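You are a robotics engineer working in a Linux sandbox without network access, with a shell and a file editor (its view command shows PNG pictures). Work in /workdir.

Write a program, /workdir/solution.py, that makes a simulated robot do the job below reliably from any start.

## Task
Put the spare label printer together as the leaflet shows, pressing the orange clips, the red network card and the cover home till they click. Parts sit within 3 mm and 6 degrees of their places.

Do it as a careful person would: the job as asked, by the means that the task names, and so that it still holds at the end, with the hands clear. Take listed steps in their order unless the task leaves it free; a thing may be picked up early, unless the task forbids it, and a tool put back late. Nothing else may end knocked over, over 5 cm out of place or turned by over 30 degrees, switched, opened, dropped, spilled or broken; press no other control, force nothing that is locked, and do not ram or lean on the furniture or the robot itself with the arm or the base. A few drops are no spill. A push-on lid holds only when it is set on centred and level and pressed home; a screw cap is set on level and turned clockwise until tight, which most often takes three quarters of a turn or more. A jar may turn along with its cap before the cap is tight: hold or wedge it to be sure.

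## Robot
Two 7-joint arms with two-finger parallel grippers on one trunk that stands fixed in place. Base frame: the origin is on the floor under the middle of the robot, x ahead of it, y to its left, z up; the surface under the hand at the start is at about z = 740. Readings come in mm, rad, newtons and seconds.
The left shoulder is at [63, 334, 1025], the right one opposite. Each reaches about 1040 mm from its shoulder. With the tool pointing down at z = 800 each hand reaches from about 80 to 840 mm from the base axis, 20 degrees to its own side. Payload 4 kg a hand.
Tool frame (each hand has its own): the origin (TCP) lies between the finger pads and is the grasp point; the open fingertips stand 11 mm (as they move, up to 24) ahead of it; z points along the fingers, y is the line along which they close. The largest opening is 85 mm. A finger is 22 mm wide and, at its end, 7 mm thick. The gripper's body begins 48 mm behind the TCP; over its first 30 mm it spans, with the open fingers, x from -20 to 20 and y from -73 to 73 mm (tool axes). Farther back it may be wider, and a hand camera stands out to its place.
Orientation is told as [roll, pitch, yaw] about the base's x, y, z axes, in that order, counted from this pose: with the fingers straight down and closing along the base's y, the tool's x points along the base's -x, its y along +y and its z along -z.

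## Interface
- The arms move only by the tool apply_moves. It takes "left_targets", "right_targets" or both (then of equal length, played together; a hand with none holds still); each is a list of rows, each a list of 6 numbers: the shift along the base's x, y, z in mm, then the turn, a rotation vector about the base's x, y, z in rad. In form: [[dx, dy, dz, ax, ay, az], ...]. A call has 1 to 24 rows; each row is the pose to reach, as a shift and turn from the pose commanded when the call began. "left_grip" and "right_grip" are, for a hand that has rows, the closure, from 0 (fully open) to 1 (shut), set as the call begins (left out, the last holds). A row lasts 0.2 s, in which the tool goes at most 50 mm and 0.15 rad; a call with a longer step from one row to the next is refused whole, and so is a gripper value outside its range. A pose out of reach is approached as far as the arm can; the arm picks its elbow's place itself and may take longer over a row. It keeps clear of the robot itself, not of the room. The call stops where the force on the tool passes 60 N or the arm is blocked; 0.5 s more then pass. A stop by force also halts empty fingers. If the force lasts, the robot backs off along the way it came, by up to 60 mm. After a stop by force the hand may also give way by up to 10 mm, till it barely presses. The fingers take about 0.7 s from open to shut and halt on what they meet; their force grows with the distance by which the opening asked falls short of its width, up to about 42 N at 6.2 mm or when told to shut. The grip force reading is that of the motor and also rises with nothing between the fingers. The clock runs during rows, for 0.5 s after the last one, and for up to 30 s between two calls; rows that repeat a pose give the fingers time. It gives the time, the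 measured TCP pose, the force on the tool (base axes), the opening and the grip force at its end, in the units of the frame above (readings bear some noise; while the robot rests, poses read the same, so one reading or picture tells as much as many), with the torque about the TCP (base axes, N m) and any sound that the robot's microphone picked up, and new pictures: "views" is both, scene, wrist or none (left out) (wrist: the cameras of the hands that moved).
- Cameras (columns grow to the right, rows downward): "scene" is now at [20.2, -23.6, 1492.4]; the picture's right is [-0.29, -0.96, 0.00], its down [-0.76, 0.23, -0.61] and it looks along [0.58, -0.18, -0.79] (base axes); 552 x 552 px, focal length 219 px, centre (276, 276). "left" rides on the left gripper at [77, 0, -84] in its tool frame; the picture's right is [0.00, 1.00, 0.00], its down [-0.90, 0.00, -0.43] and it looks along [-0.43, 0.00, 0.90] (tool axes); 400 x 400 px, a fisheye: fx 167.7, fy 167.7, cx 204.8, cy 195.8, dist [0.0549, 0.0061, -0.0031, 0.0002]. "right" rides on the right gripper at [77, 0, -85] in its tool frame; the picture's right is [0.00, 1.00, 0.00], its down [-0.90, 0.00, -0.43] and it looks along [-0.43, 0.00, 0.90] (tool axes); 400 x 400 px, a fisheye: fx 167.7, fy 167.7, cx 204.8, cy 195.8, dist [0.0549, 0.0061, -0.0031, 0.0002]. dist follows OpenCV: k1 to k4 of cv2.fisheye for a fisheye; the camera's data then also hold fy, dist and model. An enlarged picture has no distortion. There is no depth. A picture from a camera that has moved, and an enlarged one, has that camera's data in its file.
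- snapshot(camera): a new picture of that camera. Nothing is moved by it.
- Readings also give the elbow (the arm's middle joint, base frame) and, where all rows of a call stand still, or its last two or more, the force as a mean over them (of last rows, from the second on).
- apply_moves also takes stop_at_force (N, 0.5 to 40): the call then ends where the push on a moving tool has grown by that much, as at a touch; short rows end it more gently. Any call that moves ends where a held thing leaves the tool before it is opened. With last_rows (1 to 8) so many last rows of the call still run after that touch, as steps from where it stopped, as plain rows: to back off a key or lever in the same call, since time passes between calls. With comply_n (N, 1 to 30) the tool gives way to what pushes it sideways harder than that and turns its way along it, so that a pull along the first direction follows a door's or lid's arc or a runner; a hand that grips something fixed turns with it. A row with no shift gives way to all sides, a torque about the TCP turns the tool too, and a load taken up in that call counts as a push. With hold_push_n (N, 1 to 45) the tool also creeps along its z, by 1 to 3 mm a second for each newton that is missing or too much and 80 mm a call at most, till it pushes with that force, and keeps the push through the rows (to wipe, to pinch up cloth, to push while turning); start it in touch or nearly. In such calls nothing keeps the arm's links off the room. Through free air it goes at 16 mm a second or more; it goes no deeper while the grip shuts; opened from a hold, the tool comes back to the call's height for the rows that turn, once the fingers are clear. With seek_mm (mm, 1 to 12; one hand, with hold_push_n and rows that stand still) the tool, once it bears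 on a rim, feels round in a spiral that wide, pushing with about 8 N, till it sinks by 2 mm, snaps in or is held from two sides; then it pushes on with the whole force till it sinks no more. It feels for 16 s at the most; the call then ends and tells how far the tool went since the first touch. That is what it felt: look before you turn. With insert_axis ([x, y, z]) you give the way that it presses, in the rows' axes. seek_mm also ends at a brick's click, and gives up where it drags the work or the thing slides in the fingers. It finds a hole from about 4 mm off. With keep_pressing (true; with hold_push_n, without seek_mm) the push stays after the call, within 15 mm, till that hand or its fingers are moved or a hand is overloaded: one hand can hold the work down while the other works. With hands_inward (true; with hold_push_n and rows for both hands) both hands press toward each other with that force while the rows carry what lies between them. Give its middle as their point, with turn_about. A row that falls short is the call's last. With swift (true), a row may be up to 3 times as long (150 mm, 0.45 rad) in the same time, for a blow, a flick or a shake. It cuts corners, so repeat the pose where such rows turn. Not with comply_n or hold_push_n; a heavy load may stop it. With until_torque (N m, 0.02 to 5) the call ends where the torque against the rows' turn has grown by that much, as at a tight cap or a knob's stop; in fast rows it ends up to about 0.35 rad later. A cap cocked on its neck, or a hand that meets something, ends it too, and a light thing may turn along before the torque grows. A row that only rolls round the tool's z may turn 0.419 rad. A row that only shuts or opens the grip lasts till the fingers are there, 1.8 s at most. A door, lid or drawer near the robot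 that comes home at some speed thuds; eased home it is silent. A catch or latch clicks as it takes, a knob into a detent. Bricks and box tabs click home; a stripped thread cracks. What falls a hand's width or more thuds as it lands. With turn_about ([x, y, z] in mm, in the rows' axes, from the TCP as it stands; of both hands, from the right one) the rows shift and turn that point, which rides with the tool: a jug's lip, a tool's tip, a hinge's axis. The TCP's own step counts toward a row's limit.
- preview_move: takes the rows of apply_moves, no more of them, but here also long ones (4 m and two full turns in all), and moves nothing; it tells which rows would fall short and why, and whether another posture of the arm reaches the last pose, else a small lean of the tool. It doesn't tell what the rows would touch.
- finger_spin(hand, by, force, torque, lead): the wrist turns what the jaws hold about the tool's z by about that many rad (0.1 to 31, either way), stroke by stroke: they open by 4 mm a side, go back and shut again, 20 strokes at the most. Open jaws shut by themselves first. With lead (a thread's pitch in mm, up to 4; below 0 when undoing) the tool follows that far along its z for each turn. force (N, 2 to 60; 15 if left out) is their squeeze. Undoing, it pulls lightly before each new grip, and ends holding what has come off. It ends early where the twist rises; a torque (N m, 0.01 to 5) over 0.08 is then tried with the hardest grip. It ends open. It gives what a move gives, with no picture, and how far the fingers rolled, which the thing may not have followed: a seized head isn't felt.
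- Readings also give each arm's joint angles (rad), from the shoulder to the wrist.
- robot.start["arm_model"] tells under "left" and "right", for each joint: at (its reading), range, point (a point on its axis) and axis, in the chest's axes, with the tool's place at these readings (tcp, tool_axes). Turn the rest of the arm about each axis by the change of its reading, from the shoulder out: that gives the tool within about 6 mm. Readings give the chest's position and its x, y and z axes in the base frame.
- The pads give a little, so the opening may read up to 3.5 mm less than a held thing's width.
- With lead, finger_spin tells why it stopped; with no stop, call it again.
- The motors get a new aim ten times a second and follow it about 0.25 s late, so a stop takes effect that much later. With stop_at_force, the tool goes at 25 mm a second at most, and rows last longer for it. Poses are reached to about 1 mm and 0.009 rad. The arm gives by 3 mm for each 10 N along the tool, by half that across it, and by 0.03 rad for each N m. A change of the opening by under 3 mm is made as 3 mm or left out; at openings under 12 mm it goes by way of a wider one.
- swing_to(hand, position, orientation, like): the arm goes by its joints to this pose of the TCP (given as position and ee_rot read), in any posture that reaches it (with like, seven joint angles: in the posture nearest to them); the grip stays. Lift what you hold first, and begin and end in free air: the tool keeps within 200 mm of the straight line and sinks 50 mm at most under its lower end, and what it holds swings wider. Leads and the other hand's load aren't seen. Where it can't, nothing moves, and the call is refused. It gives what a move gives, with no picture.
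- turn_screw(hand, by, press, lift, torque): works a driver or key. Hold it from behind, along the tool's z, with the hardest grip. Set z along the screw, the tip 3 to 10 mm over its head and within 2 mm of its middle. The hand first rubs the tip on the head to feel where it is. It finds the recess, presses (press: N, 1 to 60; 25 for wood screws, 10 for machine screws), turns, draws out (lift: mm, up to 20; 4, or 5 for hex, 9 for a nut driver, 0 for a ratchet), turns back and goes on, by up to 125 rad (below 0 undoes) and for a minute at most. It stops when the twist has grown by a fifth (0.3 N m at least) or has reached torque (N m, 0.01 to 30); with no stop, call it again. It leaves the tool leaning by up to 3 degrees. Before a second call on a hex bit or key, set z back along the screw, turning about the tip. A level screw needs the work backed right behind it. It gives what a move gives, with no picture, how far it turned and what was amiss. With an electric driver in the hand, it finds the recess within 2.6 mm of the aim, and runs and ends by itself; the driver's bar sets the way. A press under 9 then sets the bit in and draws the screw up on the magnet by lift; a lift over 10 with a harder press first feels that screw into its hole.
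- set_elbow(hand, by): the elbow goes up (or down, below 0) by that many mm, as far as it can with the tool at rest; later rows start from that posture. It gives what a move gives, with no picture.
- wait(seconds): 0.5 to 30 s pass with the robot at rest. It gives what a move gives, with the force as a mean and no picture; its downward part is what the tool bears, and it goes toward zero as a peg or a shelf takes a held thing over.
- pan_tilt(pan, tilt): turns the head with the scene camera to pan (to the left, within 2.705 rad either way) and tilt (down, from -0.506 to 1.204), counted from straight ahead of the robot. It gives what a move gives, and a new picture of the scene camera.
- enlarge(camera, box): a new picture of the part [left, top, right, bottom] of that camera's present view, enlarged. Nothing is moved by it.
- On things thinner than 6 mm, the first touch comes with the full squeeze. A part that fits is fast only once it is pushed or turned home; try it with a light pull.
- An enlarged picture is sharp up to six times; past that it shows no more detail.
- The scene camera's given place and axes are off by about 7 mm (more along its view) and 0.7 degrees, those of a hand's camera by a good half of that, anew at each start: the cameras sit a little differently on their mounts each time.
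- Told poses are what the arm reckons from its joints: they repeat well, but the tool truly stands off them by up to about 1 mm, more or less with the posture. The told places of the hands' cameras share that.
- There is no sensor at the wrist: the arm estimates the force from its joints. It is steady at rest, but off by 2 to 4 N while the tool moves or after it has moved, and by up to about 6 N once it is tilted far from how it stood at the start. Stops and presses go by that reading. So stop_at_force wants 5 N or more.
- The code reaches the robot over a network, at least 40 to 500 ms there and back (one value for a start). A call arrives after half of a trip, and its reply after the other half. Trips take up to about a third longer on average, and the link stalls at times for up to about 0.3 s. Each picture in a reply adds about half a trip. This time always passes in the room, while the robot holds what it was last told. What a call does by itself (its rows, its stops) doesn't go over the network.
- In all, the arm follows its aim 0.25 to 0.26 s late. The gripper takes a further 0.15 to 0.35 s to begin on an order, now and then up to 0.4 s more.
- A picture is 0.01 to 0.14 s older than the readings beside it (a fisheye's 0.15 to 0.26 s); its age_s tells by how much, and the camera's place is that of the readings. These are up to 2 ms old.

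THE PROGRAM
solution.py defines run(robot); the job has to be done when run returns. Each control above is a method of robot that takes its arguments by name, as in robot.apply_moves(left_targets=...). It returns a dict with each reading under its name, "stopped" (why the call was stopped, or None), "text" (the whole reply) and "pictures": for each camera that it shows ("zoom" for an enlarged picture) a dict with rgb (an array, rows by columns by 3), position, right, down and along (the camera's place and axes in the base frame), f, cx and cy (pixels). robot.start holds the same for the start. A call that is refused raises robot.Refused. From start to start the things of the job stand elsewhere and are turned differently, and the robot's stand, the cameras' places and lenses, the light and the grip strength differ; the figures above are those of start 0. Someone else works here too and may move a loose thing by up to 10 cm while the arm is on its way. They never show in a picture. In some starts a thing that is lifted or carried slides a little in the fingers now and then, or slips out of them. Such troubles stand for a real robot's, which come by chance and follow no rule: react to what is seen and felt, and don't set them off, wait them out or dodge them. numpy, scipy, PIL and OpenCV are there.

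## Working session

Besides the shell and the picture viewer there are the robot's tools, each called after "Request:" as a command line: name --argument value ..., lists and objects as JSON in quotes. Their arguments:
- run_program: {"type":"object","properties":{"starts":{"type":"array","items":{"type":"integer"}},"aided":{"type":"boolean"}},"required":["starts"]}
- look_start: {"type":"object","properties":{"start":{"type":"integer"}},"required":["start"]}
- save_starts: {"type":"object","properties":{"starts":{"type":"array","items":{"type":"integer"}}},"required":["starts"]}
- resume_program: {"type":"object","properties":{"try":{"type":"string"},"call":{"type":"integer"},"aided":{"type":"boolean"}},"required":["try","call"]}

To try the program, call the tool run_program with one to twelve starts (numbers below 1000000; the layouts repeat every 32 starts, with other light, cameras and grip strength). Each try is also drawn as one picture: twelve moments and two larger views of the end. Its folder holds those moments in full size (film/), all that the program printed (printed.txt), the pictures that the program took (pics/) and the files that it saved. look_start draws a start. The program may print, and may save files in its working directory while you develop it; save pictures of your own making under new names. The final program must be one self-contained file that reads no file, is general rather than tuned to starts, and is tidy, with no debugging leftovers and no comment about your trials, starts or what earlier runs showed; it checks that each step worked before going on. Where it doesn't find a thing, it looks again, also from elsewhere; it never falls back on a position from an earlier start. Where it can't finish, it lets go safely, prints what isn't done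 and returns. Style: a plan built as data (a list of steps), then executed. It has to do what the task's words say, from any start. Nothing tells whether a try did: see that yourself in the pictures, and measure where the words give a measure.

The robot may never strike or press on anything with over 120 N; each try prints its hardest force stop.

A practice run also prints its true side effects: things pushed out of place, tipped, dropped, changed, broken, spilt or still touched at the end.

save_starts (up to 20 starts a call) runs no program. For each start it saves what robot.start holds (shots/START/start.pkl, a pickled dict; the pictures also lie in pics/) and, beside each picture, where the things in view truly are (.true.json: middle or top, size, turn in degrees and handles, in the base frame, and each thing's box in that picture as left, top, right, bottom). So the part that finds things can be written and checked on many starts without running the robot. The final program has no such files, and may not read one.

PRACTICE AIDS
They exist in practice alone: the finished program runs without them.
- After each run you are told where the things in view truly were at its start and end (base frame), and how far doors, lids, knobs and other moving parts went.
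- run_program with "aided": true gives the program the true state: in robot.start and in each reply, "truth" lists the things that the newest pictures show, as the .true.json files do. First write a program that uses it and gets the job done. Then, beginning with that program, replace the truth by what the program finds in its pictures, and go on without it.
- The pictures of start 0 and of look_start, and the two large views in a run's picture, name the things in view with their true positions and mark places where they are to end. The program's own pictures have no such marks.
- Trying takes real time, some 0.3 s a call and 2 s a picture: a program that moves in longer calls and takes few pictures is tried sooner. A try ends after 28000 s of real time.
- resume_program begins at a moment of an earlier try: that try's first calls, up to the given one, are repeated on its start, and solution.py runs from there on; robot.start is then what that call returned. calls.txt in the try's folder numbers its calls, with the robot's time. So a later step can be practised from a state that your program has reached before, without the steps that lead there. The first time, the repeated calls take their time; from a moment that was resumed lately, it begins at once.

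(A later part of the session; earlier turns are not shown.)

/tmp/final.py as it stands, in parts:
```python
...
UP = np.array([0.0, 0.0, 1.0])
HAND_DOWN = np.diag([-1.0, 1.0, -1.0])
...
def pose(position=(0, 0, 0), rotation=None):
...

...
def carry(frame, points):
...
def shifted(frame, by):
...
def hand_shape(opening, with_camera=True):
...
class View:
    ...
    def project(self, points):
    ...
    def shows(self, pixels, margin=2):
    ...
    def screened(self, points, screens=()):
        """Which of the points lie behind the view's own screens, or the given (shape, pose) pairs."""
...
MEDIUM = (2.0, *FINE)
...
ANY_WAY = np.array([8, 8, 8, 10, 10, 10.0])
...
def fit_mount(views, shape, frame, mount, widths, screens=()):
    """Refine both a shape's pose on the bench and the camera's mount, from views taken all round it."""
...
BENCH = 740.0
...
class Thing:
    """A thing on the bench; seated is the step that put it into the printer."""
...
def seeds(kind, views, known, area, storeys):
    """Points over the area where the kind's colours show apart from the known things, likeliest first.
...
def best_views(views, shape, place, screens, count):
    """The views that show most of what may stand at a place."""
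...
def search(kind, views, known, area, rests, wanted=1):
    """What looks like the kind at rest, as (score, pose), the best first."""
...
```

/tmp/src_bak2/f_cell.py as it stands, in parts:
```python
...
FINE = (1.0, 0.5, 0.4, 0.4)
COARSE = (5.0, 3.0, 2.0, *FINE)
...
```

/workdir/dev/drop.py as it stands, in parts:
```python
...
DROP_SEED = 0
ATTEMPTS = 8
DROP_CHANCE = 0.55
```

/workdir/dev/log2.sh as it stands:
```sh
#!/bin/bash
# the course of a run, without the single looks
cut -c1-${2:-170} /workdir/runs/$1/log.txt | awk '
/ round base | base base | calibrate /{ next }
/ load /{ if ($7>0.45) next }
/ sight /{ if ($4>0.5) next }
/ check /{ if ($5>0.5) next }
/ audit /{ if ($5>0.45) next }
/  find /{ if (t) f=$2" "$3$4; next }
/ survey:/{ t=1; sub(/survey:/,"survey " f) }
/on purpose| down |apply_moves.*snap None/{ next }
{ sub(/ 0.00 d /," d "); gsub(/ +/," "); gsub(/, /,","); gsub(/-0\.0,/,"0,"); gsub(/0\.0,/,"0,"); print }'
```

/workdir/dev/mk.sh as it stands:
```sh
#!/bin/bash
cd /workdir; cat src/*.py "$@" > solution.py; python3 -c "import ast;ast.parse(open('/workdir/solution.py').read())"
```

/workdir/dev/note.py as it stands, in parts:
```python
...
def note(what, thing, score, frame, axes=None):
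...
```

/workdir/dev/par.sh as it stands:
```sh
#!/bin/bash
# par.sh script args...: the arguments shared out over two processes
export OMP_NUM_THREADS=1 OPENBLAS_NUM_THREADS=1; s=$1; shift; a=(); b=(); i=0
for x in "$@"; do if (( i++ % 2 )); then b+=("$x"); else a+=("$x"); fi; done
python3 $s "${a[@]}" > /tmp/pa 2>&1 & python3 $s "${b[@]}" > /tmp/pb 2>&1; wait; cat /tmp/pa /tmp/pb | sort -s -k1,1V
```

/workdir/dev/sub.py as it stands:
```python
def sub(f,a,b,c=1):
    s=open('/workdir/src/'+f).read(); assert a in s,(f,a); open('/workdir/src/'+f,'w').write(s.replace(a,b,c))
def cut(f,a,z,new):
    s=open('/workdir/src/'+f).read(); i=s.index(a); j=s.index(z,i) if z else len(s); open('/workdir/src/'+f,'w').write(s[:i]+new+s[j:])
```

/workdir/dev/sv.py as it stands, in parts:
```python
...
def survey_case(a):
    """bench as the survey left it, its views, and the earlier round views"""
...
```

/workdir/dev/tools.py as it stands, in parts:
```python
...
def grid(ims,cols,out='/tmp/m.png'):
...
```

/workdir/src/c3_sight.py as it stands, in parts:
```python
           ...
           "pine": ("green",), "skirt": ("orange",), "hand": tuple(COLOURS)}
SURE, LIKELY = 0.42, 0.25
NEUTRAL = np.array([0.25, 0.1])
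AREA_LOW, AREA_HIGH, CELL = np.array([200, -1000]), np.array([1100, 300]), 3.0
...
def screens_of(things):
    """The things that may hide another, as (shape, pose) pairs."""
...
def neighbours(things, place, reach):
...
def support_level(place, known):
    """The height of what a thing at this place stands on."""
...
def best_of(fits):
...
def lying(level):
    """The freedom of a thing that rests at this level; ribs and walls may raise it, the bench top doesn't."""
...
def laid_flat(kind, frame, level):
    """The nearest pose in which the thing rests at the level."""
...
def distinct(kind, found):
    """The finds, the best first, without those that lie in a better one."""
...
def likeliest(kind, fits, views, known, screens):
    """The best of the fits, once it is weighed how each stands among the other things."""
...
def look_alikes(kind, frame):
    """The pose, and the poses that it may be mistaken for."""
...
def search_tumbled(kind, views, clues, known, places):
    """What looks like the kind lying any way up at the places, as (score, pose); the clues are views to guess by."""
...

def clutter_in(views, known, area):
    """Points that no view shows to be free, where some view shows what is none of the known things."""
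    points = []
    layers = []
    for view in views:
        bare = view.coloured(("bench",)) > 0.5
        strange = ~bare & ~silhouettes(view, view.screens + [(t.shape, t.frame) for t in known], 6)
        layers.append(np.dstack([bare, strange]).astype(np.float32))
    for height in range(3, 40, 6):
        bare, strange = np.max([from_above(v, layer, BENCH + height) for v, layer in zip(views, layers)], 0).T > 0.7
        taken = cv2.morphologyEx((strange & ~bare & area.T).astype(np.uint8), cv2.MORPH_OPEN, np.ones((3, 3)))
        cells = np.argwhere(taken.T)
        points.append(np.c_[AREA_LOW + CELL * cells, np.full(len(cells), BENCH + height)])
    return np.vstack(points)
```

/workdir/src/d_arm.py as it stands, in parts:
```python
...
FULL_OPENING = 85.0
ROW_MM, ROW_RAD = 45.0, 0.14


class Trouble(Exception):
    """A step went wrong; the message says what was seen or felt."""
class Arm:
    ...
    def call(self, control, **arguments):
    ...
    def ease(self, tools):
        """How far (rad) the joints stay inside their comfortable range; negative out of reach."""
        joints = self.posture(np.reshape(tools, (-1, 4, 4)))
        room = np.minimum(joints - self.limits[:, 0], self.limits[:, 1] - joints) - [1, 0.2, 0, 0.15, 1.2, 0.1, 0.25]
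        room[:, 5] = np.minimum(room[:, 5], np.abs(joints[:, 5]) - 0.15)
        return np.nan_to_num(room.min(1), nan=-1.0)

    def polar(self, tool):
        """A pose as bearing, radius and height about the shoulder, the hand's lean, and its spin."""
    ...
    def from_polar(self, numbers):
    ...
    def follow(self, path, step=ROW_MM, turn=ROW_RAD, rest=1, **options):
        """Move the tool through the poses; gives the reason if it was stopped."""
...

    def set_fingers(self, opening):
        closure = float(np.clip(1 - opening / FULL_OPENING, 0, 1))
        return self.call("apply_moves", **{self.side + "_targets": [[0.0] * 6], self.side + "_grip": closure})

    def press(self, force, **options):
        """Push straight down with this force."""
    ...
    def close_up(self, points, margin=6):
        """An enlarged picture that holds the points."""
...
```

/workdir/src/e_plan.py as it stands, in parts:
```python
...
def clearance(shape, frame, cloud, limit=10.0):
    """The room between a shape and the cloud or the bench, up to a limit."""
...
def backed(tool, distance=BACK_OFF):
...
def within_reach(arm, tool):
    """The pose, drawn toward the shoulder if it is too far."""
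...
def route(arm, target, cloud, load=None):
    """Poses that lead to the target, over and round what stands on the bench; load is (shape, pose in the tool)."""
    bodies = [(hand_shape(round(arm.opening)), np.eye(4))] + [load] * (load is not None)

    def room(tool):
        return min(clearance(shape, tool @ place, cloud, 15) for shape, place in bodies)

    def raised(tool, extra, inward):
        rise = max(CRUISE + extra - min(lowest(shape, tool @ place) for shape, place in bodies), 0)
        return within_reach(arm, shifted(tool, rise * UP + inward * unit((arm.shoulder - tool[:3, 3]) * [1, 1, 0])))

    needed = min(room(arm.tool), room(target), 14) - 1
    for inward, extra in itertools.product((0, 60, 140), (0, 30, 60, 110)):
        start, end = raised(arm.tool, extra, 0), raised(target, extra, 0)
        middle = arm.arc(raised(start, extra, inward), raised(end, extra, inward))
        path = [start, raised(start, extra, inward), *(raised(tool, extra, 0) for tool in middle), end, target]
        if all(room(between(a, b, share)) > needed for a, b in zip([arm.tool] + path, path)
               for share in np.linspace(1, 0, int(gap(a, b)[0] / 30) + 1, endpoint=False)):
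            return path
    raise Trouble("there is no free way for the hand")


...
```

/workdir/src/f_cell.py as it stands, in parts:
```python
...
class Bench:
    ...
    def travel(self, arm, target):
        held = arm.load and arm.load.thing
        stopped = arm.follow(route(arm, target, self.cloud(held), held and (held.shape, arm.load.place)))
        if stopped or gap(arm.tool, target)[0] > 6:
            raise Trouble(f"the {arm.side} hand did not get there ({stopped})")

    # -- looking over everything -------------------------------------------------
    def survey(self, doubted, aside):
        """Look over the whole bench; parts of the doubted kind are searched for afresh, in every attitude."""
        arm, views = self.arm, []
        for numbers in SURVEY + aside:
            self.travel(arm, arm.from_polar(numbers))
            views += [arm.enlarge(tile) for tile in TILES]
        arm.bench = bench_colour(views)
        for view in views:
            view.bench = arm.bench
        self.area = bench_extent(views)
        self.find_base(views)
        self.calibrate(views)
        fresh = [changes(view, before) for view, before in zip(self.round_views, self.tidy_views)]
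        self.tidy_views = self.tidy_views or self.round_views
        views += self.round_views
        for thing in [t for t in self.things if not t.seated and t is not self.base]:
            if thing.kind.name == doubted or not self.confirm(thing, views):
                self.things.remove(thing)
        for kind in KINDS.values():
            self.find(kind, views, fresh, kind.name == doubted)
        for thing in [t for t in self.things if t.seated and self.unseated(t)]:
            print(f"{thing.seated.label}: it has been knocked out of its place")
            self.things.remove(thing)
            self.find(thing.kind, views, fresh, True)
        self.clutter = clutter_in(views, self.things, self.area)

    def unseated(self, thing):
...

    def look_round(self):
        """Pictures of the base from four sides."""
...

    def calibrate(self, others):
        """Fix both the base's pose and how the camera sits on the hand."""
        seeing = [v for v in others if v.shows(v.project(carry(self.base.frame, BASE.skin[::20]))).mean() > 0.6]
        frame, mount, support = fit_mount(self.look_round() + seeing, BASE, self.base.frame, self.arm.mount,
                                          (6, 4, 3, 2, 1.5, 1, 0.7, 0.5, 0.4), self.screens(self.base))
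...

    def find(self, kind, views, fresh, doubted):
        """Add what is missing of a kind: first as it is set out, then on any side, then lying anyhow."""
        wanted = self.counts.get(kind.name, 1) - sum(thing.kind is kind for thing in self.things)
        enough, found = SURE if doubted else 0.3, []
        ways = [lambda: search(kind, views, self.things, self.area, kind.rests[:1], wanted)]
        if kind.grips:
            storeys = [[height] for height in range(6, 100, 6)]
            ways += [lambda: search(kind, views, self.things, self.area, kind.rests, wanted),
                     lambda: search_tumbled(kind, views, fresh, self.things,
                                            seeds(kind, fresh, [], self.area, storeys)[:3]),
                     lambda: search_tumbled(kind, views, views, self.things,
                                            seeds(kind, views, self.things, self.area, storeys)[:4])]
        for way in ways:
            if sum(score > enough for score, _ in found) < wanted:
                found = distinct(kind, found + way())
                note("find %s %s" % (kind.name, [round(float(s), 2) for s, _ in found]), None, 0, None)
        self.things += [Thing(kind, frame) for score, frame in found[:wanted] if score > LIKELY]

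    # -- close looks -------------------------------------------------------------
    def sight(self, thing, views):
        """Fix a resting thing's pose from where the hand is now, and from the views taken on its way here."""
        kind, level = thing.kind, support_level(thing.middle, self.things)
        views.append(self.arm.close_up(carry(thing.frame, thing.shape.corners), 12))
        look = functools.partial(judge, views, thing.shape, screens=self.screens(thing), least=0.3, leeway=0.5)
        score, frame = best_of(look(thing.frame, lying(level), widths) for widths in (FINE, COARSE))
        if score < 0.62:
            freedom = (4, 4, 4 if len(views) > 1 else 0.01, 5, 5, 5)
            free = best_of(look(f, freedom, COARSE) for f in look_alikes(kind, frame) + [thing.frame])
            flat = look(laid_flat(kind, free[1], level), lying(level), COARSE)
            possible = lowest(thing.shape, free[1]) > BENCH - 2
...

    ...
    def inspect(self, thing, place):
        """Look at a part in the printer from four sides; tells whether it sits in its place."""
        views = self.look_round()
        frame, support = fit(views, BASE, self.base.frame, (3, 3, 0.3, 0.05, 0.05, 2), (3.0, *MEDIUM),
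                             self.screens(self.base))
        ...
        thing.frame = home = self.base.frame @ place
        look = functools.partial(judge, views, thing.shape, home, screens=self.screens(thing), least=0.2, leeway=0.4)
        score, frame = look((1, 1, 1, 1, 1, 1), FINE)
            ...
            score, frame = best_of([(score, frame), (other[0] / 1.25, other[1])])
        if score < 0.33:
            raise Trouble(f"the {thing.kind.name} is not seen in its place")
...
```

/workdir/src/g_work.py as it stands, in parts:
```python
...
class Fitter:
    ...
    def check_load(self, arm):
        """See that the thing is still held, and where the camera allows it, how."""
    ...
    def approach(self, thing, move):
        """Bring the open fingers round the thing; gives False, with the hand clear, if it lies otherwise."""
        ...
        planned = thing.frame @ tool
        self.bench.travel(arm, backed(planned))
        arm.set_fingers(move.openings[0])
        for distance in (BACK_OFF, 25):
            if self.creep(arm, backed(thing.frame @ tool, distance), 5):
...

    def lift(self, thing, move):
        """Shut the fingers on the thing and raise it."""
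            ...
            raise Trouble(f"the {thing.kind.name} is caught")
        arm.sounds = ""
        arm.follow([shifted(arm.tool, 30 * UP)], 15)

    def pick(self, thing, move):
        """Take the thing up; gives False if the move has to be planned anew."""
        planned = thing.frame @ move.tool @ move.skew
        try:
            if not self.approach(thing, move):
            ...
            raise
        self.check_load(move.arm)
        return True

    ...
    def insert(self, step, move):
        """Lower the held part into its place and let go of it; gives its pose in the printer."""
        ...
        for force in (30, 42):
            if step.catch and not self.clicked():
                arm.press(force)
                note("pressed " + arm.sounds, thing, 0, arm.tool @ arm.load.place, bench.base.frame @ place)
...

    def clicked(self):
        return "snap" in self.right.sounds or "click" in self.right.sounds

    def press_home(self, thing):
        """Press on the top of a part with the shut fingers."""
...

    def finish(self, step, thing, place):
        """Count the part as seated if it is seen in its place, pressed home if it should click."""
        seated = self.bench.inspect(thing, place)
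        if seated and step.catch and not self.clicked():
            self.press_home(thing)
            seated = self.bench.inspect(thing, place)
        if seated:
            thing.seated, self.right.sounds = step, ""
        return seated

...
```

```bash
cd /workdir; export OMP_NUM_THREADS=1 OPENBLAS_NUM_THREADS=1
python3 - <<'E'
import sys; sys.path.insert(0,'dev')
from sub import *
# --- arm: elbow and bearing
sub('d_arm.py','''        room[:, 5] = np.minimum(room[:, 5], np.abs(joints[:, 5]) - 0.15)
''','''        room[:, 0] = np.minimum(room[:, 0], joints[:, 0] + MOST_OUTWARD)
        room[:, 5] = np.minimum(room[:, 5], np.abs(joints[:, 5]) - 0.15)
''')
sub('d_arm.py','''ROW_MM, ROW_RAD = 45.0, 0.14
''','''ROW_MM, ROW_RAD = 45.0, 0.14
# How far (rad) an arm may swing out to its own side, where the furniture stands
MOST_OUTWARD = 1.05
''')
sub('d_arm.py','''    def set_fingers(self, opening):''','''    def raise_elbow(self):
        if abs(self.reading[self.side + "_joint angles"][2]) > 0.3:
            self.call("set_elbow", hand=self.side, by=300)

    def set_fingers(self, opening):''')
sub('f_cell.py','''            raise Trouble(f"the {arm.side} hand did not get there ({stopped})")
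''','''            raise Trouble(f"the {arm.side} hand did not get there ({stopped})")
        arm.raise_elbow()
''')
# --- wall
sub('c3_sight.py','''def clutter_in(views, known, area):''','''def side_wall(area):
    """Points of a wall along the right end of the bench."""
    edge = AREA_LOW[1] + CELL * np.flatnonzero(area.any(0))[0] - 30
    return np.array([(x, edge, z) for x in range(0, 1100, 20) for z in range(int(BENCH), 1300, 20)])


def clutter_in(views, known, area):''')
sub('f_cell.py','''        self.clutter = clutter_in(views, self.things, self.area)
''','''        self.clutter = np.vstack([clutter_in(views, self.things, self.area), side_wall(self.area)])
''')
sub('e_plan.py','''    needed = min(room(arm.tool), room(target), 14) - 1
''','''    needed = min(room(arm.tool), max(room(target), 0), 14) - 1
''')
# --- look round any thing
cut('f_cell.py','    def look_round(self):','    def calibrate','''    def look_round(self, thing):
        """Pictures of a thing from four sides."""
        arm, cloud, views = self.arm, self.cloud(), []
        numbers = arm.polar(pose(thing.middle + 153 * UP, HAND_DOWN))
        for spin in (-135, -45, 45, 135):
            tools = [within_reach(arm, arm.from_polar(np.r_[numbers[:5], spin] - [0, inward, 0, 0, 0, 0]) @ pose(-25 * X))
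                     for inward in (0, 40, 80, 120)]
            self.travel(arm, max(tools, key=lambda tool: clearance(hand_shape(round(arm.opening)), tool, cloud, 15)))
            views.append(arm.close_up(carry(thing.frame, thing.shape.corners), 4 if thing is self.base else 10))
        return views

''')
sub('f_cell.py','''        frame, mount, support = fit_mount(self.look_round() + seeing,''','''        self.round_views = self.look_round(self.base)
        frame, mount, support = fit_mount(self.round_views + seeing,''')
sub('f_cell.py','''        views = self.look_round()
''','''        self.round_views = views = self.look_round(self.base)
''')
cut('f_cell.py','''        for way in ways:
''','''    # -- close looks''','''        examined = []
        for way in ways:
            if sum(score > enough for score, _ in found) < wanted:
                finds = distinct(kind, way())
                note("find %s %s" % (kind.name, [round(float(s), 2) for s, _ in finds]), None, 0, None)
                if kind.grips and (doubted or way is not ways[0]):
                    finds = [self.examine(kind, frame, examined) for score, frame in finds[:wanted] if score > POSSIBLE]
                found = distinct(kind, found + finds)
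        self.things += [Thing(kind, frame) for score, frame in found[:wanted] if score > LIKELY]

    def examine(self, kind, frame, examined):
        """Settle how a find lies, from four sides, as (score, pose); examined holds the places looked at before."""
        thing = Thing(kind, frame)
        views = next((views for place, views in examined if np.linalg.norm(place - thing.middle) < 15), None)
        if not views:
            views = self.look_round(thing)
            examined.append((thing.middle, views))
        score, frame = reconsider(kind, views, frame, self.things)
        note("examine", thing, score, frame)
        return score, frame

''')
sub('c3_sight.py','''def side_wall(area):''','''def reconsider(kind, views, frame, known):
    """How a find most likely lies, judged by views taken close round it, as (score, pose)."""
    middle = carry(frame, kind.shape.middle)
    screens, level = screens_of(neighbours(known, middle, kind.shape.radius + 70)), support_level(middle, known)
    look = functools.partial(judge, views, kind.shape, screens=screens, leeway=0.2)
    tries = list(itertools.product(look_alikes(kind, frame), (COARSE, MEDIUM)))
    flat = [look(laid_flat(kind, other, level), lying(level), widths) for other, widths in tries]
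    free = [look(other, ANY_WAY, widths) for other, widths in tries]
    found = [likeliest(kind, flat + [(0.9 * score, other) for score, other in free], views, known, screens)]
    if found[0][0] < SURE:
        found += search_tumbled(kind, views, views, known, [middle])
    return best_of(found)


def side_wall(area):''')
sub('c3_sight.py','SURE, LIKELY = 0.42, 0.25','SURE, LIKELY, POSSIBLE = 0.42, 0.25, 0.12')
# --- sight refines only
sub('f_cell.py','''            freedom = (4, 4, 4 if len(views) > 1 else 0.01, 5, 5, 5)
            free = best_of(look(f, freedom, COARSE) for f in look_alikes(kind, frame) + [thing.frame])
''','''            freedom = (4, 4, 4 if len(views) > 1 else 0.01, 5, 5, 5)
            free = best_of(look(start, freedom, COARSE) for start in (frame, thing.frame))
''')
# --- inspect: the wrong way round
cut('f_cell.py','''        look = functools.partial(judge, views, thing.shape, home,''','''        if score < 0.33:''','''        look = functools.partial(judge, views, thing.shape, screens=self.screens(thing), least=0.2, leeway=0.4)
        (score, frame), *turned = (look(start, (1,) * 6, FINE) for start in look_alikes(thing.kind, home))
        other = best_of(look(home, (3, 3, 5, 5, 5, 3), widths) for widths in (FINE, COARSE))
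        note("check %.2f" % other[0], thing, score, frame, home)
        score, frame = best_of([(score, frame), (other[0] / 1.25 * (score < 0.5), other[1]),
                                *((merit / 1.15, wrong) for merit, wrong in turned)])
''')
# --- fingers, clicks
sub('g_work.py','''        self.bench.travel(arm, backed(planned))
        arm.set_fingers(move.openings[0])
''','''        if arm.opening > move.openings[0]:
            arm.set_fingers(move.openings[0])
        self.bench.travel(arm, backed(planned))
        if arm.opening < move.openings[0] - 1.5:
            arm.set_fingers(move.openings[0])
''')
sub('g_work.py','''        arm.sounds = ""
        arm.follow([shifted(arm.tool, 30 * UP)], 15)''','''        arm.follow([shifted(arm.tool, 30 * UP)], 15)''')
sub('g_work.py','''            if step.catch and not self.clicked():
                arm.press(force)''','''            if step.catch and self.clicks_missing(step):
                arm.press(force)''')
cut('g_work.py','    def clicked(self):','    def press_home','''    def clicks_missing(self, step):
        """Tells whether the step's click is still to come, or a part has been heard to pop out again."""
        sounds = self.right.sounds
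        return sounds.count("snap") + sounds.count("click") < bool(step.catch) + sounds.count("pop")

''')
cut('g_work.py','''        seated = self.bench.inspect(thing, place)
        if seated and step''','''        if seated:
            thing.seated''','''        seated = self.bench.inspect(thing, place)
        earlier = [t for t in self.bench.things if t.seated and t.seated.catch and step.kind != "cover"]
        for part in [thing] * bool(step.catch) + earlier * ("pop" in self.right.sounds):
            if seated and self.clicks_missing(step):
                self.press_home(part)
                seated = self.bench.inspect(thing, place)
''')
E
dev/mk.sh; cat dev/falls.py; cat dev/falls.txt | head -20; awk 'length > 120 {print FILENAME": "FNR": "length}' src/*.py
```

```text
exec(open('/workdir/dev/sv.py').read())
import re
def reference(r,n):
    """the round views of the last inspection, or of the first survey"""
    c=[c for c in r.cases.values() if c['n']<n and (c['fn']=='inspect' or c['n']==1)][-1]
    return [r.view(m['serial'],c['mount_after'],c['bench']) for m in c['views'][-4:]]
def prepared(a):
    name,n,kind=a.split('.')[:3]; b,V,earlier,truth,r=survey_case(a); k=KINDS[kind]
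    b.things=[t for t in b.things if t.seated or t.kind is not k]
    real=[]
    for t in truth:
        if NAMES.get(t['name'])==kind and all(np.linalg.norm(np.subtract(t['centre'],o['centre']))>4 for o in real) and all(np.linalg.norm(t['centre']-s.middle)>5 for s in b.things if s.kind is k): real.append(t)
    return b,V,reference(r,int(n)),real,k
def tilt_of(k,f):
    return np.degrees(np.arccos(np.clip(f[2,2],-1,1)))
def test(a):
    global note
    b,V,ref,real,k=prepared(a); log=[]; note=lambda w,*x:log.append(w); t0=time.time()
    fresh=[changes(v,e) for v,e in zip(b.round_views,ref)]
    b.find(k,V,fresh,True); out=[]
    for t in real:
        mine=min(b.loose(k.name),key=lambda s:np.linalg.norm(s.middle-t['centre']),default=None)
        e=np.linalg.norm(mine.middle-t['centre']) if mine else 999
        out.append(f"{'ok' if e<3 else 'MISS'} {np.round(t['centre']).astype(int).tolist()} e {e:.1f} tilt {t.get('tilt',0)}/{tilt_of(k,mine.frame) if mine else 0:.0f}")
    print(a,f'{time.time()-t0:.0f}s',len(log),log[-1].split(' ',2)[2][:24],' | '.join(out),flush=True)
    return b,V,real,k
if sys.argv[0].endswith('falls.py'):
    for a in sys.argv[1:]: test(a)
021_start8.5.roller
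021_start8.17.clip
021_start8.33.clip
021_start8.51.head
021_start8.68.bar
021_start8.69.bar
021_start9.5.roller
021_start9.17.clip
021_start9.26.clip
021_start9.51.bar
021_start9.64.roll
021_start9.80.guide
021_start9.128.guide
021_start9.156.card
020_start1.77.card
020_start1.101.battery
src/f_cell.py: 125: 122
```

```bash
cd /workdir; export OMP_NUM_THREADS=1 OPENBLAS_NUM_THREADS=1
python3 - <<'E'
import sys; sys.path.insert(0,'dev')
from sub import *
cut('f_cell.py','    def find(self, kind, views, fresh, doubted):','    def examine(','''    def find(self, kind, views, fresh, doubted):
        """Add what is missing of a kind: first as it is set out, then on any side, then lying anyhow."""
        wanted = self.counts.get(kind.name, 1) - sum(thing.kind is kind for thing in self.things)
        enough, found, examined = SURE if doubted else 0.3, [], []
        ways = [lambda: search(kind, views, self.things, self.area, kind.rests[:1], wanted)]
        if kind.grips:
            storeys = [[height] for height in range(6, 100, 6)]
            ways += [lambda: search(kind, views, self.things, self.area, kind.rests, wanted),
                     lambda: search_tumbled(kind, views, fresh, self.things,
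                                            seeds(kind, fresh, [], self.area, storeys)[:3]),
                     lambda: search_tumbled(kind, views, views, self.things,
                                            seeds(kind, views, self.things, self.area, storeys)[:4])]

        def lacking():
            return sum(score > enough for score, _ in found) < wanted

        for way in ways:
            for score, frame in distinct(kind, way())[:wanted + 1] if lacking() else []:
                note("find %s %d %.2f %s" % (kind.name, ways.index(way), score, carry(frame, kind.shape.middle).round()), None, 0, None)
                if lacking() and score > POSSIBLE:
                    if kind.grips and (doubted or score <= enough or way is not ways[0]):
                        score, frame = self.examine(kind, frame, examined)
                    found = distinct(kind, found + [(score, frame)])
        self.things += [Thing(kind, frame) for score, frame in found[:wanted] if score > LIKELY]

''')
cut('f_cell.py','''        for spin in (-135, -45, 45, 135):
''','''            self.travel(arm, max(''','''        for spin in (-135, -45, 45, 135):
            sides = [np.r_[numbers[:5] - [0, inward, 0, 0, 0], spin] for inward in (0, 40, 80, 120)]
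            tools = [within_reach(arm, arm.from_polar(side) @ pose(-25 * X)) for side in sides]
''')
cut('g_work.py','''        planned = thing.frame @ move.tool @ move.skew
        try:''','''        self.check_load(move.arm)''','''        self.failed_grasps.append(thing.frame @ move.tool @ move.skew)
        if not self.approach(thing, move):
            return False
        self.lift(thing, move)
        self.failed_grasps.pop()
''')
s=open('dev/falls.py').read()
s=s.replace("    b.find(k,V,fresh,True)","    b.look_round=lambda t:best_views(V,t.shape,t.middle,b.screens(t),4)\n    b.find(k,V,fresh,True)").replace("log[-1].split(' ',2)[2][:24],","")
open('dev/falls.py','w').write(s)
s=open('dev/log2.sh').read()
s=s.replace('/  find /{ if (t) f=$2" "$3$4; next }','/  find /{ if (t && $4>0.12) f=f" "$3":"$4; next }').replace('sub(/survey:/,"survey " f) }','sub(/survey:/,"survey" f); f="" }')
open('dev/log2.sh','w').write(s)
E
dev/mk.sh; awk 'length > 120 {print FILENAME": "FNR": "length}' src/*.py; dev/par.sh dev/falls.py 023_start35.61.bar 023_start35.62.bar 023_start40.66.bar 023_start47.150.cover 023_start35.43.head 021_start8.17.clip 021_start9.80.guide 021_start9.64.roll
```

```text
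src/f_cell.py: 162: 136
021_start8.17.clip 11s 4 ok [522, -436, 748] e 0.8 tilt 0/0 | ok [526, -351, 748] e 1.1 tilt 0/0
021_start9.64.roll 21s 6 ok [638, -265, 793] e 1.0 tilt 37/53
021_start9.80.guide 17s 6 ok [480, -102, 748] e 0.4 tilt 90/90 | ok [889, -24, 767] e 1.2 tilt 0/1
023_start35.43.head 95s 10 ok [694, -266, 757] e 0.8 tilt 127/128
023_start35.61.bar 89s 12 MISS [565, -398, 766] e 6.1 tilt 4/13
023_start35.62.bar 98s 12 MISS [565, -398, 766] e 28.1 tilt 4/30
023_start40.66.bar 7s 3 ok [464, -279, 754] e 0.9 tilt 180/176
023_start47.150.cover 68s 9 ok [693, -359, 812] e 1.3 tilt 20/21
```

```bash
cd /workdir; sed -i 's/^ATTEMPTS = 8/ATTEMPTS = 10/' dev/drop.py; dev/mk.sh dev/note.py dev/drop.py
```

```text
(no output)
```

Request:
run_program --starts '[40,41,37,38]' --aided true

```text
start 40: the program ran to its end; ended at 3070 s after 1682 calls; force stops 0; side effects: none; picture: runs/027_start40/film.png
truly, at the start (base frame, mm): spare printer base middle [659.0, -316.0, 767.0], turned -3.0 degrees; platen roller middle [552.0, -95.0, 757.0], turned -4.0 degrees; print head middle [685.0, -13.0, 757.0], turned -99.0 degrees; peel bar middle [462.0, -138.0, 754.0], turned 124.0 degrees; narrow label roll middle [727.0, -109.0, 777.0], turned -4.0 degrees; roll guide middle [294.0, -36.0, 767.0], turned 174.0 degrees; roll guide middle [494.0, 43.0, 767.0], turned -163.0 degrees; battery pack middle [462.0, -315.0, 768.0], turned -12.0 degrees; bearing clip middle [522.0, -436.0, 748.0], turned 144.0 degrees; bearing clip middle [534.0, -343.0, 748.0], turned 173.0 degrees; network card middle [713.0, 111.0, 746.0], turned 26.0 degrees; spare printer cover middle [533.0, -697.0, 771.0], turned 113.0 degrees; thumb nut middle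 [515.0, 178.0, 748.0], turned 90.0 degrees; thumb nut middle [573.0, 178.0, 748.0], turned 90.0 degrees; thumb nut middle [515.0, 238.0, 748.0], turned 90.0 degrees; parts board middle [653.0, -104.0, 746.0], turned -94.0 degrees
truly, at the end (base frame, mm): spare printer base middle [659.0, -316.0, 767.0], turned -3.0 degrees; platen roller middle [654.0, -369.0, 772.0], turned 87.0 degrees; print head middle [658.0, -353.0, 791.0], turned -3.0 degrees; peel bar middle [655.0, -408.0, 766.0], turned -3.0 degrees; narrow label roll middle [660.0, -266.0, 792.0], turned 83.0 degrees; roll guide middle [699.0, -267.0, 779.0], turned -3.0 degrees; roll guide middle [625.0, -264.0, 779.0], turned 178.0 degrees; battery pack middle [724.0, -269.0, 780.0], turned -3.0 degrees; bearing clip middle [703.0, -372.0, 789.0], turned -3.0 degrees; bearing clip middle [611.0, -367.0, 789.0], turned 177.0 degrees; network card middle [600.0, -263.0, 778.0], turned -3.0 degrees; spare printer cover middle [660.0, -303.0, 816.0], turned 177.0 degrees; thumb nut middle [515.0, 238.0, 748.0], turned 90.0 degrees; guide rail middle [640.0, 355.0, 756.0], turned 0.0 degrees; thumb nut middle [573.0, 238.0, 748.0], turned 90.0 degrees; guide rail middle [640.0, 303.0, 756.0], turned 0.0 degrees
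truly, parts that move: glue remover spray trigger turns from 0 (shut) to 20 (open) degrees: -0 at the start, -0 to -0 on the way, -0 at the end
The printer is put together. [1306 s real, 935 in calls]

start 41: the program ran to its end; ended at 3707 s after 2251 calls; force stops 0; side effects: none; picture: runs/027_start41/film.png
truly, at the start (base frame, mm): spare printer base middle [579.0, -298.0, 767.0], turned -91.0 degrees; platen roller middle [559.0, -100.0, 757.0], turned 6.0 degrees; print head middle [447.0, -94.0, 751.0], turned 175.0 degrees; peel bar middle [471.0, -14.0, 754.0], turned -34.0 degrees; narrow label roll middle [734.0, -83.0, 777.0], turned 6.0 degrees; roll guide middle [377.0, 115.0, 767.0], turned 72.0 degrees; roll guide middle [889.0, -24.0, 767.0], turned 15.0 degrees; battery pack middle [330.0, -396.0, 768.0], turned 153.0 degrees; bearing clip middle [462.0, -574.0, 748.0], turned -132.0 degrees; bearing clip middle [402.0, -361.0, 748.0], turned 113.0 degrees; network card middle [773.0, 123.0, 746.0], turned -55.0 degrees; spare printer cover middle [619.0, -585.0, 771.0], turned -127.0 degrees; thumb nut middle [515.0, 178.0, 748.0], turned 90.0 degrees; thumb nut middle [573.0, 178.0, 748.0], turned 90.0 degrees; thumb nut middle [515.0, 238.0, 748.0], turned 90.0 degrees; thumb nut middle [573.0, 238.0, 748.0], turned 90.0 degrees
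truly, at the end (base frame, mm): spare printer base middle [580.0, -298.0, 767.0], turned -91.0 degrees; platen roller middle [525.0, -295.0, 772.0], turned -1.0 degrees; print head middle [542.0, -297.0, 791.0], turned -92.0 degrees; peel bar middle [488.0, -295.0, 766.0], turned -91.0 degrees; narrow label roll middle [629.0, -298.0, 792.0], turned -1.0 degrees; roll guide middle [630.0, -262.0, 779.0], turned 89.0 degrees; roll guide middle [629.0, -335.0, 779.0], turned -91.0 degrees; battery pack middle [629.0, -360.0, 780.0], turned -91.0 degrees; bearing clip middle [525.0, -343.0, 789.0], turned -91.0 degrees; bearing clip middle [526.0, -251.0, 789.0], turned 89.0 degrees; network card middle [630.0, -237.0, 778.0], turned -90.0 degrees; spare printer cover middle [590.0, -270.0, 825.0], turned 86.0 degrees; thumb nut middle [515.0, 238.0, 748.0], turned 90.0 degrees; guide rail middle [640.0, 355.0, 756.0], turned 0.0 degrees; thumb nut middle [573.0, 238.0, 748.0], turned 90.0 degrees; guide rail middle [640.0, 303.0, 756.0], turned 0.0 degrees
cover: the printer's base does not fit its pictures
cover: the printer's base does not fit its pictures
cover: the printer's base does not fit its pictures
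cover: the printer's base does not fit its pictures
cover: the printer's base does not fit its pictures
cover: the printer's base does not fit its pictures
cover: the right hand did not get there (None)
Not done: cover [1684 s real, 1139 in calls]

start 37: the program ran to its end; ended at 4093 s after 1908 calls; force stops 0; side effects: none; picture: runs/027_start37/film.png
truly, at the start (base frame, mm): spare printer base middle [637.0, -326.0, 767.0], turned -87.0 degrees; platen roller middle [574.0, -124.0, 757.0], turned -2.0 degrees; print head middle [402.0, -332.0, 751.0], turned 124.0 degrees; peel bar middle [446.0, -99.0, 754.0], turned 134.0 degrees; narrow label roll middle [749.0, -133.0, 777.0], turned -2.0 degrees; roll guide middle [802.0, -9.0, 767.0], turned 111.0 degrees; roll guide middle [689.0, 2.0, 767.0], turned 172.0 degrees; battery pack middle [532.0, -537.0, 768.0], turned -156.0 degrees; bearing clip middle [418.0, -613.0, 748.0], turned -87.0 degrees; bearing clip middle [479.0, -367.0, 748.0], turned -108.0 degrees; network card middle [862.0, -69.0, 746.0], turned -22.0 degrees; spare printer cover middle [677.0, -557.0, 771.0], turned -104.0 degrees; thumb nut middle [515.0, 178.0, 748.0], turned 90.0 degrees; thumb nut middle [573.0, 178.0, 748.0], turned 90.0 degrees; thumb nut middle [515.0, 238.0, 748.0], turned 90.0 degrees; thumb nut middle [573.0, 238.0, 748.0], turned 90.0 degrees
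truly, at the end (base frame, mm): spare printer base middle [637.0, -326.0, 767.0], turned -87.0 degrees; platen roller middle [583.0, -328.0, 772.0], turned 4.0 degrees; print head middle [600.0, -328.0, 791.0], turned -87.0 degrees; peel bar middle [440.0, -610.0, 784.0], turned 167.0 degrees; narrow label roll middle [749.0, -133.0, 777.0], turned -2.0 degrees; roll guide middle [802.0, -9.0, 767.0], turned 111.0 degrees; roll guide middle [689.0, 2.0, 767.0], turned 172.0 degrees; battery pack middle [532.0, -537.0, 768.0], turned -156.0 degrees; bearing clip middle [580.0, -283.0, 789.0], turned -86.0 degrees; bearing clip middle [586.0, -375.0, 789.0], turned -87.0 degrees; network card middle [862.0, -69.0, 746.0], turned -22.0 degrees; spare printer cover middle [677.0, -557.0, 771.0], turned -104.0 degrees; thumb nut middle [515.0, 238.0, 748.0], turned 90.0 degrees; guide rail middle [640.0, 355.0, 756.0], turned 0.0 degrees; thumb nut middle [573.0, 238.0, 748.0], turned 90.0 degrees; guide rail middle [640.0, 303.0, 756.0], turned 0.0 degrees
peel bar: the bar is not where it was
peel bar: the right hand did not get there (None)
peel bar: the right hand did not get there (None)
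peel bar: the bar is not where it was
peel bar: the right hand did not get there (None)
peel bar: the right hand did not get there (None)
peel bar: the right hand did not get there (None)
Not done: peel bar, label roll, left guide, right guide, network card, battery, cover [1594 s real, 1058 in calls]

start 38: the program ran to its end; ended at 1771 s after 1022 calls; force stops 0; side effects: none; picture: runs/027_start38/film.png
truly, at the start (base frame, mm): spare printer base middle [608.0, -343.0, 767.0], turned -161.0 degrees; platen roller middle [529.0, -102.0, 757.0], turned 0.0 degrees; print head middle [597.0, -65.0, 759.0], turned 108.0 degrees; peel bar middle [562.0, 49.0, 754.0], turned -125.0 degrees; narrow label roll middle [705.0, -105.0, 777.0], turned 0.0 degrees; roll guide middle [641.0, 103.0, 767.0], turned -174.0 degrees; roll guide middle [800.0, -67.0, 767.0], turned 48.0 degrees; battery pack middle [472.0, -525.0, 768.0], turned 15.0 degrees; bearing clip middle [533.0, -593.0, 748.0], turned 138.0 degrees; bearing clip middle [405.0, -321.0, 748.0], turned 53.0 degrees; network card middle [794.0, 23.0, 746.0], turned -160.0 degrees; spare printer cover middle [687.0, -608.0, 771.0], turned 3.0 degrees; guide rail middle [640.0, 355.0, 756.0], turned 0.0 degrees; guide rail middle [640.0, 303.0, 756.0], turned 0.0 degrees; track roller middle [625.0, 794.0, 762.0], turned 90.0 degrees; thumb nut middle [515.0, 238.0, 748.0], turned 90.0 degrees
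truly, at the end (base frame, mm): spare printer base middle [608.0, -343.0, 767.0], turned -161.0 degrees; platen roller middle [592.0, -291.0, 772.0], turned -71.0 degrees; print head middle [348.0, 81.0, 751.0], turned -120.0 degrees; peel bar middle [562.0, 49.0, 754.0], turned -125.0 degrees; narrow label roll middle [705.0, -105.0, 777.0], turned 0.0 degrees; roll guide middle [641.0, 103.0, 767.0], turned -174.0 degrees; roll guide middle [800.0, -67.0, 767.0], turned 48.0 degrees; battery pack middle [472.0, -525.0, 768.0], turned 15.0 degrees; bearing clip middle [547.0, -307.0, 789.0], turned 19.0 degrees; bearing clip middle [634.0, -277.0, 789.0], turned 19.0 degrees; network card middle [794.0, 23.0, 746.0], turned -160.0 degrees; spare printer cover middle [687.0, -608.0, 771.0], turned 3.0 degrees; thumb nut middle [515.0, 238.0, 748.0], turned 90.0 degrees; guide rail middle [640.0, 355.0, 756.0], turned 0.0 degrees; thumb nut middle [573.0, 238.0, 748.0], turned 90.0 degrees; guide rail middle [640.0, 303.0, 756.0], turned 0.0 degrees
print head: no head is in view
print head: no head is in view
print head: no head is in view
print head: no head is in view
print head: no head is in view
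print head: no head is in view
print head: no head is in view
Not done: print head, peel bar, label roll, left guide, right guide, network card, battery, cover [748 s real, 529 in calls]
```

```bash
cd /workdir; F=' in \| pressed snap\|direct'; echo == 38; dev/log2.sh 027_start38 200 | grep -v "$F" | tail -22;  echo == 37; dev/log2.sh 027_start37 200 | grep -v "$F" | sed -n '/DROP peel/,$p' | head -50; echo == 41; dev/log2.sh 027_start41 200 | grep -v "$F" | sed -n '/DROP cover/,$p'; grep calibrate runs/027_start41/log.txt | tail -9 | cut -c1-40
```

```text
== 38
 1 survey [] 14 24251
 DROP print head 109 mm short
 29 examine head 0.64 d [0.2,0.4,0.5] a [-0.2,1.7,-179.9]
 29 survey 1:0.18 [('head',[573,-193,756],[0,0.8,-0.6])] 14 22286
print head via right 26.2 60.0 (78,70)
print head: the head slipped out of the fingers
 34 survey [] 13 30276
 35 survey [] 13 27635
 36 survey [] 13 23921
 37 survey [] 13 30516
 38 survey [] 13 28885
 39 survey [] 13 24364
 40 survey [] 13 31115
 41 survey [] 13 27604
Not done: print head,peel bar,label roll,left guide,right guide,network card,battery,cover
== 37
 DROP peel bar 31 mm short
 82 examine bar 0.51 d [0.2,-0.1,-1.6] a [6.9,-0.1,-0.0]
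 82 survey 1:0.46 [('bar',[486,-351,745],[0,0.99,-0.12])] 14 23013
peel bar via right 33.7 28.0 (46,38)
peel bar via right 23.2 28.0 (46,38)
peel bar via right 8.3 10.0 (28,20)
 91 sight bar 0.23 d [0,-0.5,0.5] a [0.5,0,0.0]
peel bar: the bar is not where it was
 92 examine bar 0.07 d [0.8,0.3,-1.4] a [-4.1,1.0,-1.8]
 92 examine bar 0.36 d [0,-0.5,-0.3] a [4.1,0,0.0]
 92 survey 0:0.16 1:0.40 1:0.17 [] 13 23013
peel bar: the right hand did not get there (None)
 93 survey 0:0.32 [] 13 23013
peel bar: the right hand did not get there (None)
 94 examine bar 0.34 d [0,-0.7,-1.0] a [3.9,0,-0.0]
 94 examine bar 0.30 d [-13.0,-23.6,-17.4] a [45.2,11.4,160.1]
 94 examine bar 0.02 d [-20.5,-41.3,-24.5] a [-53.2,74.3,-77.8]
 94 survey 1:0.36 2:0.13 3:0.14 [('bar',[440,-611,784],[1.0,0,-0.0])] 14 23579
peel bar via right 8.2 10.0 (28,20)
 95 sight bar 0.19 d [0,0.6,-0.4] a [0.3,0,-0.0]
peel bar: the bar is not where it was
 96 examine bar 0.06 d [0.5,0,1.6] a [-6.7,0,-1.7]
 96 examine bar 0.39 d [0,0.2,0.1] a [0.6,0,-0.0]
 96 survey 0:0.14 1:0.40 1:0.16 [] 13 23579
peel bar: the right hand did not get there (None)
 97 survey 0:0.18 [] 13 23579
peel bar: the right hand did not get there (None)
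 98 survey [] 13 23579
peel bar: the right hand did not get there (None)
Not done: peel bar,label roll,left guide,right guide,network card,battery,cover
== 41
 DROP cover 26 mm short
 137 survey [('cover',[619,-585,820],[-0.01,0,1.0])] 14 22764
cover: the printer's base does not fit its pictures
 138 survey [('cover',[619,-585,820],[-0.01,0,1.0])] 14 22764
cover: the right hand did not get there (None)
 139 survey [('cover',[619,-585,820],[-0.01,0,1.0])] 14 22764
cover: the printer's base does not fit its pictures
 140 survey [('cover',[619,-585,820],[-0.01,0,1.0])] 14 22764
cover: the printer's base does not fit its pictures
 141 survey [('cover',[619,-585,820],[-0.01,0,1.0])] 14 22764
cover: the printer's base does not fit its pictures
 142 survey [('cover',[619,-585,820],[-0.01,0,1.0])] 14 22764
cover: the printer's base does not fit its pictures
 143 survey [('cover',[619,-585,820],[-0.01,0,1.0])] 14 22764
cover: the printer's base does not fit its pictures
 144 survey [('cover',[619,-585,820],[-0.01,0,1.0])] 14 22764
cover: the printer's base does not fit its pictures
 145 survey [('cover',[619,-585,820],[-0.01,0,1.0])] 14 22764
cover: the right hand did not get there (None)
Not done: cover
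   89 calibrate base 0.61 d [0.0, 0.2, 0
  113 calibrate base 0.60 d [0.0, 0.0, 0
  137 calibrate base 0.07 d [-0.4, 6.6, 
  139 calibrate base 0.10 d [-7.7, -3.1,
  140 calibrate base 0.08 d [0.5, 15.3, 
  141 calibrate base 0.08 d [3.2, 1.9, 0
  142 calibrate base 0.11 d [-7.4, -2.8,
  143 calibrate base 0.06 d [-0.8, -1.8,
  144 calibrate base 0.07 d [2.9, 1.2, 0
```

```bash
cd /workdir; export OMP_NUM_THREADS=1 OPENBLAS_NUM_THREADS=1; grep -n "find\|slipped" runs/027_start38/log.txt | tail -12 | cut -c1-100; cat > /tmp/t10.py <<'E'
exec(open('/workdir/dev/sv.py').read())
b,V,earlier,truth,r=survey_case('027_start38.34')
p=np.array([348,81,751.]); c=((p[:2]-AREA_LOW)/CELL).astype(int); print('in area',b.area[tuple(c)])
ims=[]
for v in V:
    px=v.project(p)
    if v.shows(px,-20): print(v.serial,px.round(),v.screened(p[None])); ims.append(cv2.resize(v.rgb,(400,400)))
ims.append(cv2.resize(np.dstack([b.area.astype(np.uint8)*255]*3)[::-1,::-1],(400,277)))
grid(ims,3)
E
python3 /tmp/t10.py
```

```text
98:      find head 0 0.01 [ 991. -587.  751.]
99:      find head 1 0.01 [ 992. -582.  750.]
104:      find head 0 0.01 [ 965. -584.  751.]
105:      find head 0 0.00 [ 887. -746.  751.]
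106:      find head 1 0.01 [ 972. -588.  751.]
107:      find head 1 0.01 [ 864. -723.  757.]
112:      find head 0 0.01 [ 966. -588.  751.]
113:      find head 1 0.01 [ 982. -590.  751.]
118:      find head 0 0.01 [ 992. -577.  751.]
119:      find head 1 0.01 [ 996. -582.  751.]
124:      find head 0 0.01 [ 961. -587.  751.]
125:      find head 1 0.01 [ 977. -591.  751.]
in area True
112 [60. 58.] [False]
114 [416.  27.] [False]
115 [87. 28.] [False]
116 [285. 230.] [False]
118 [105. 252.] [False]
120 [-12. 339.] [False]
```

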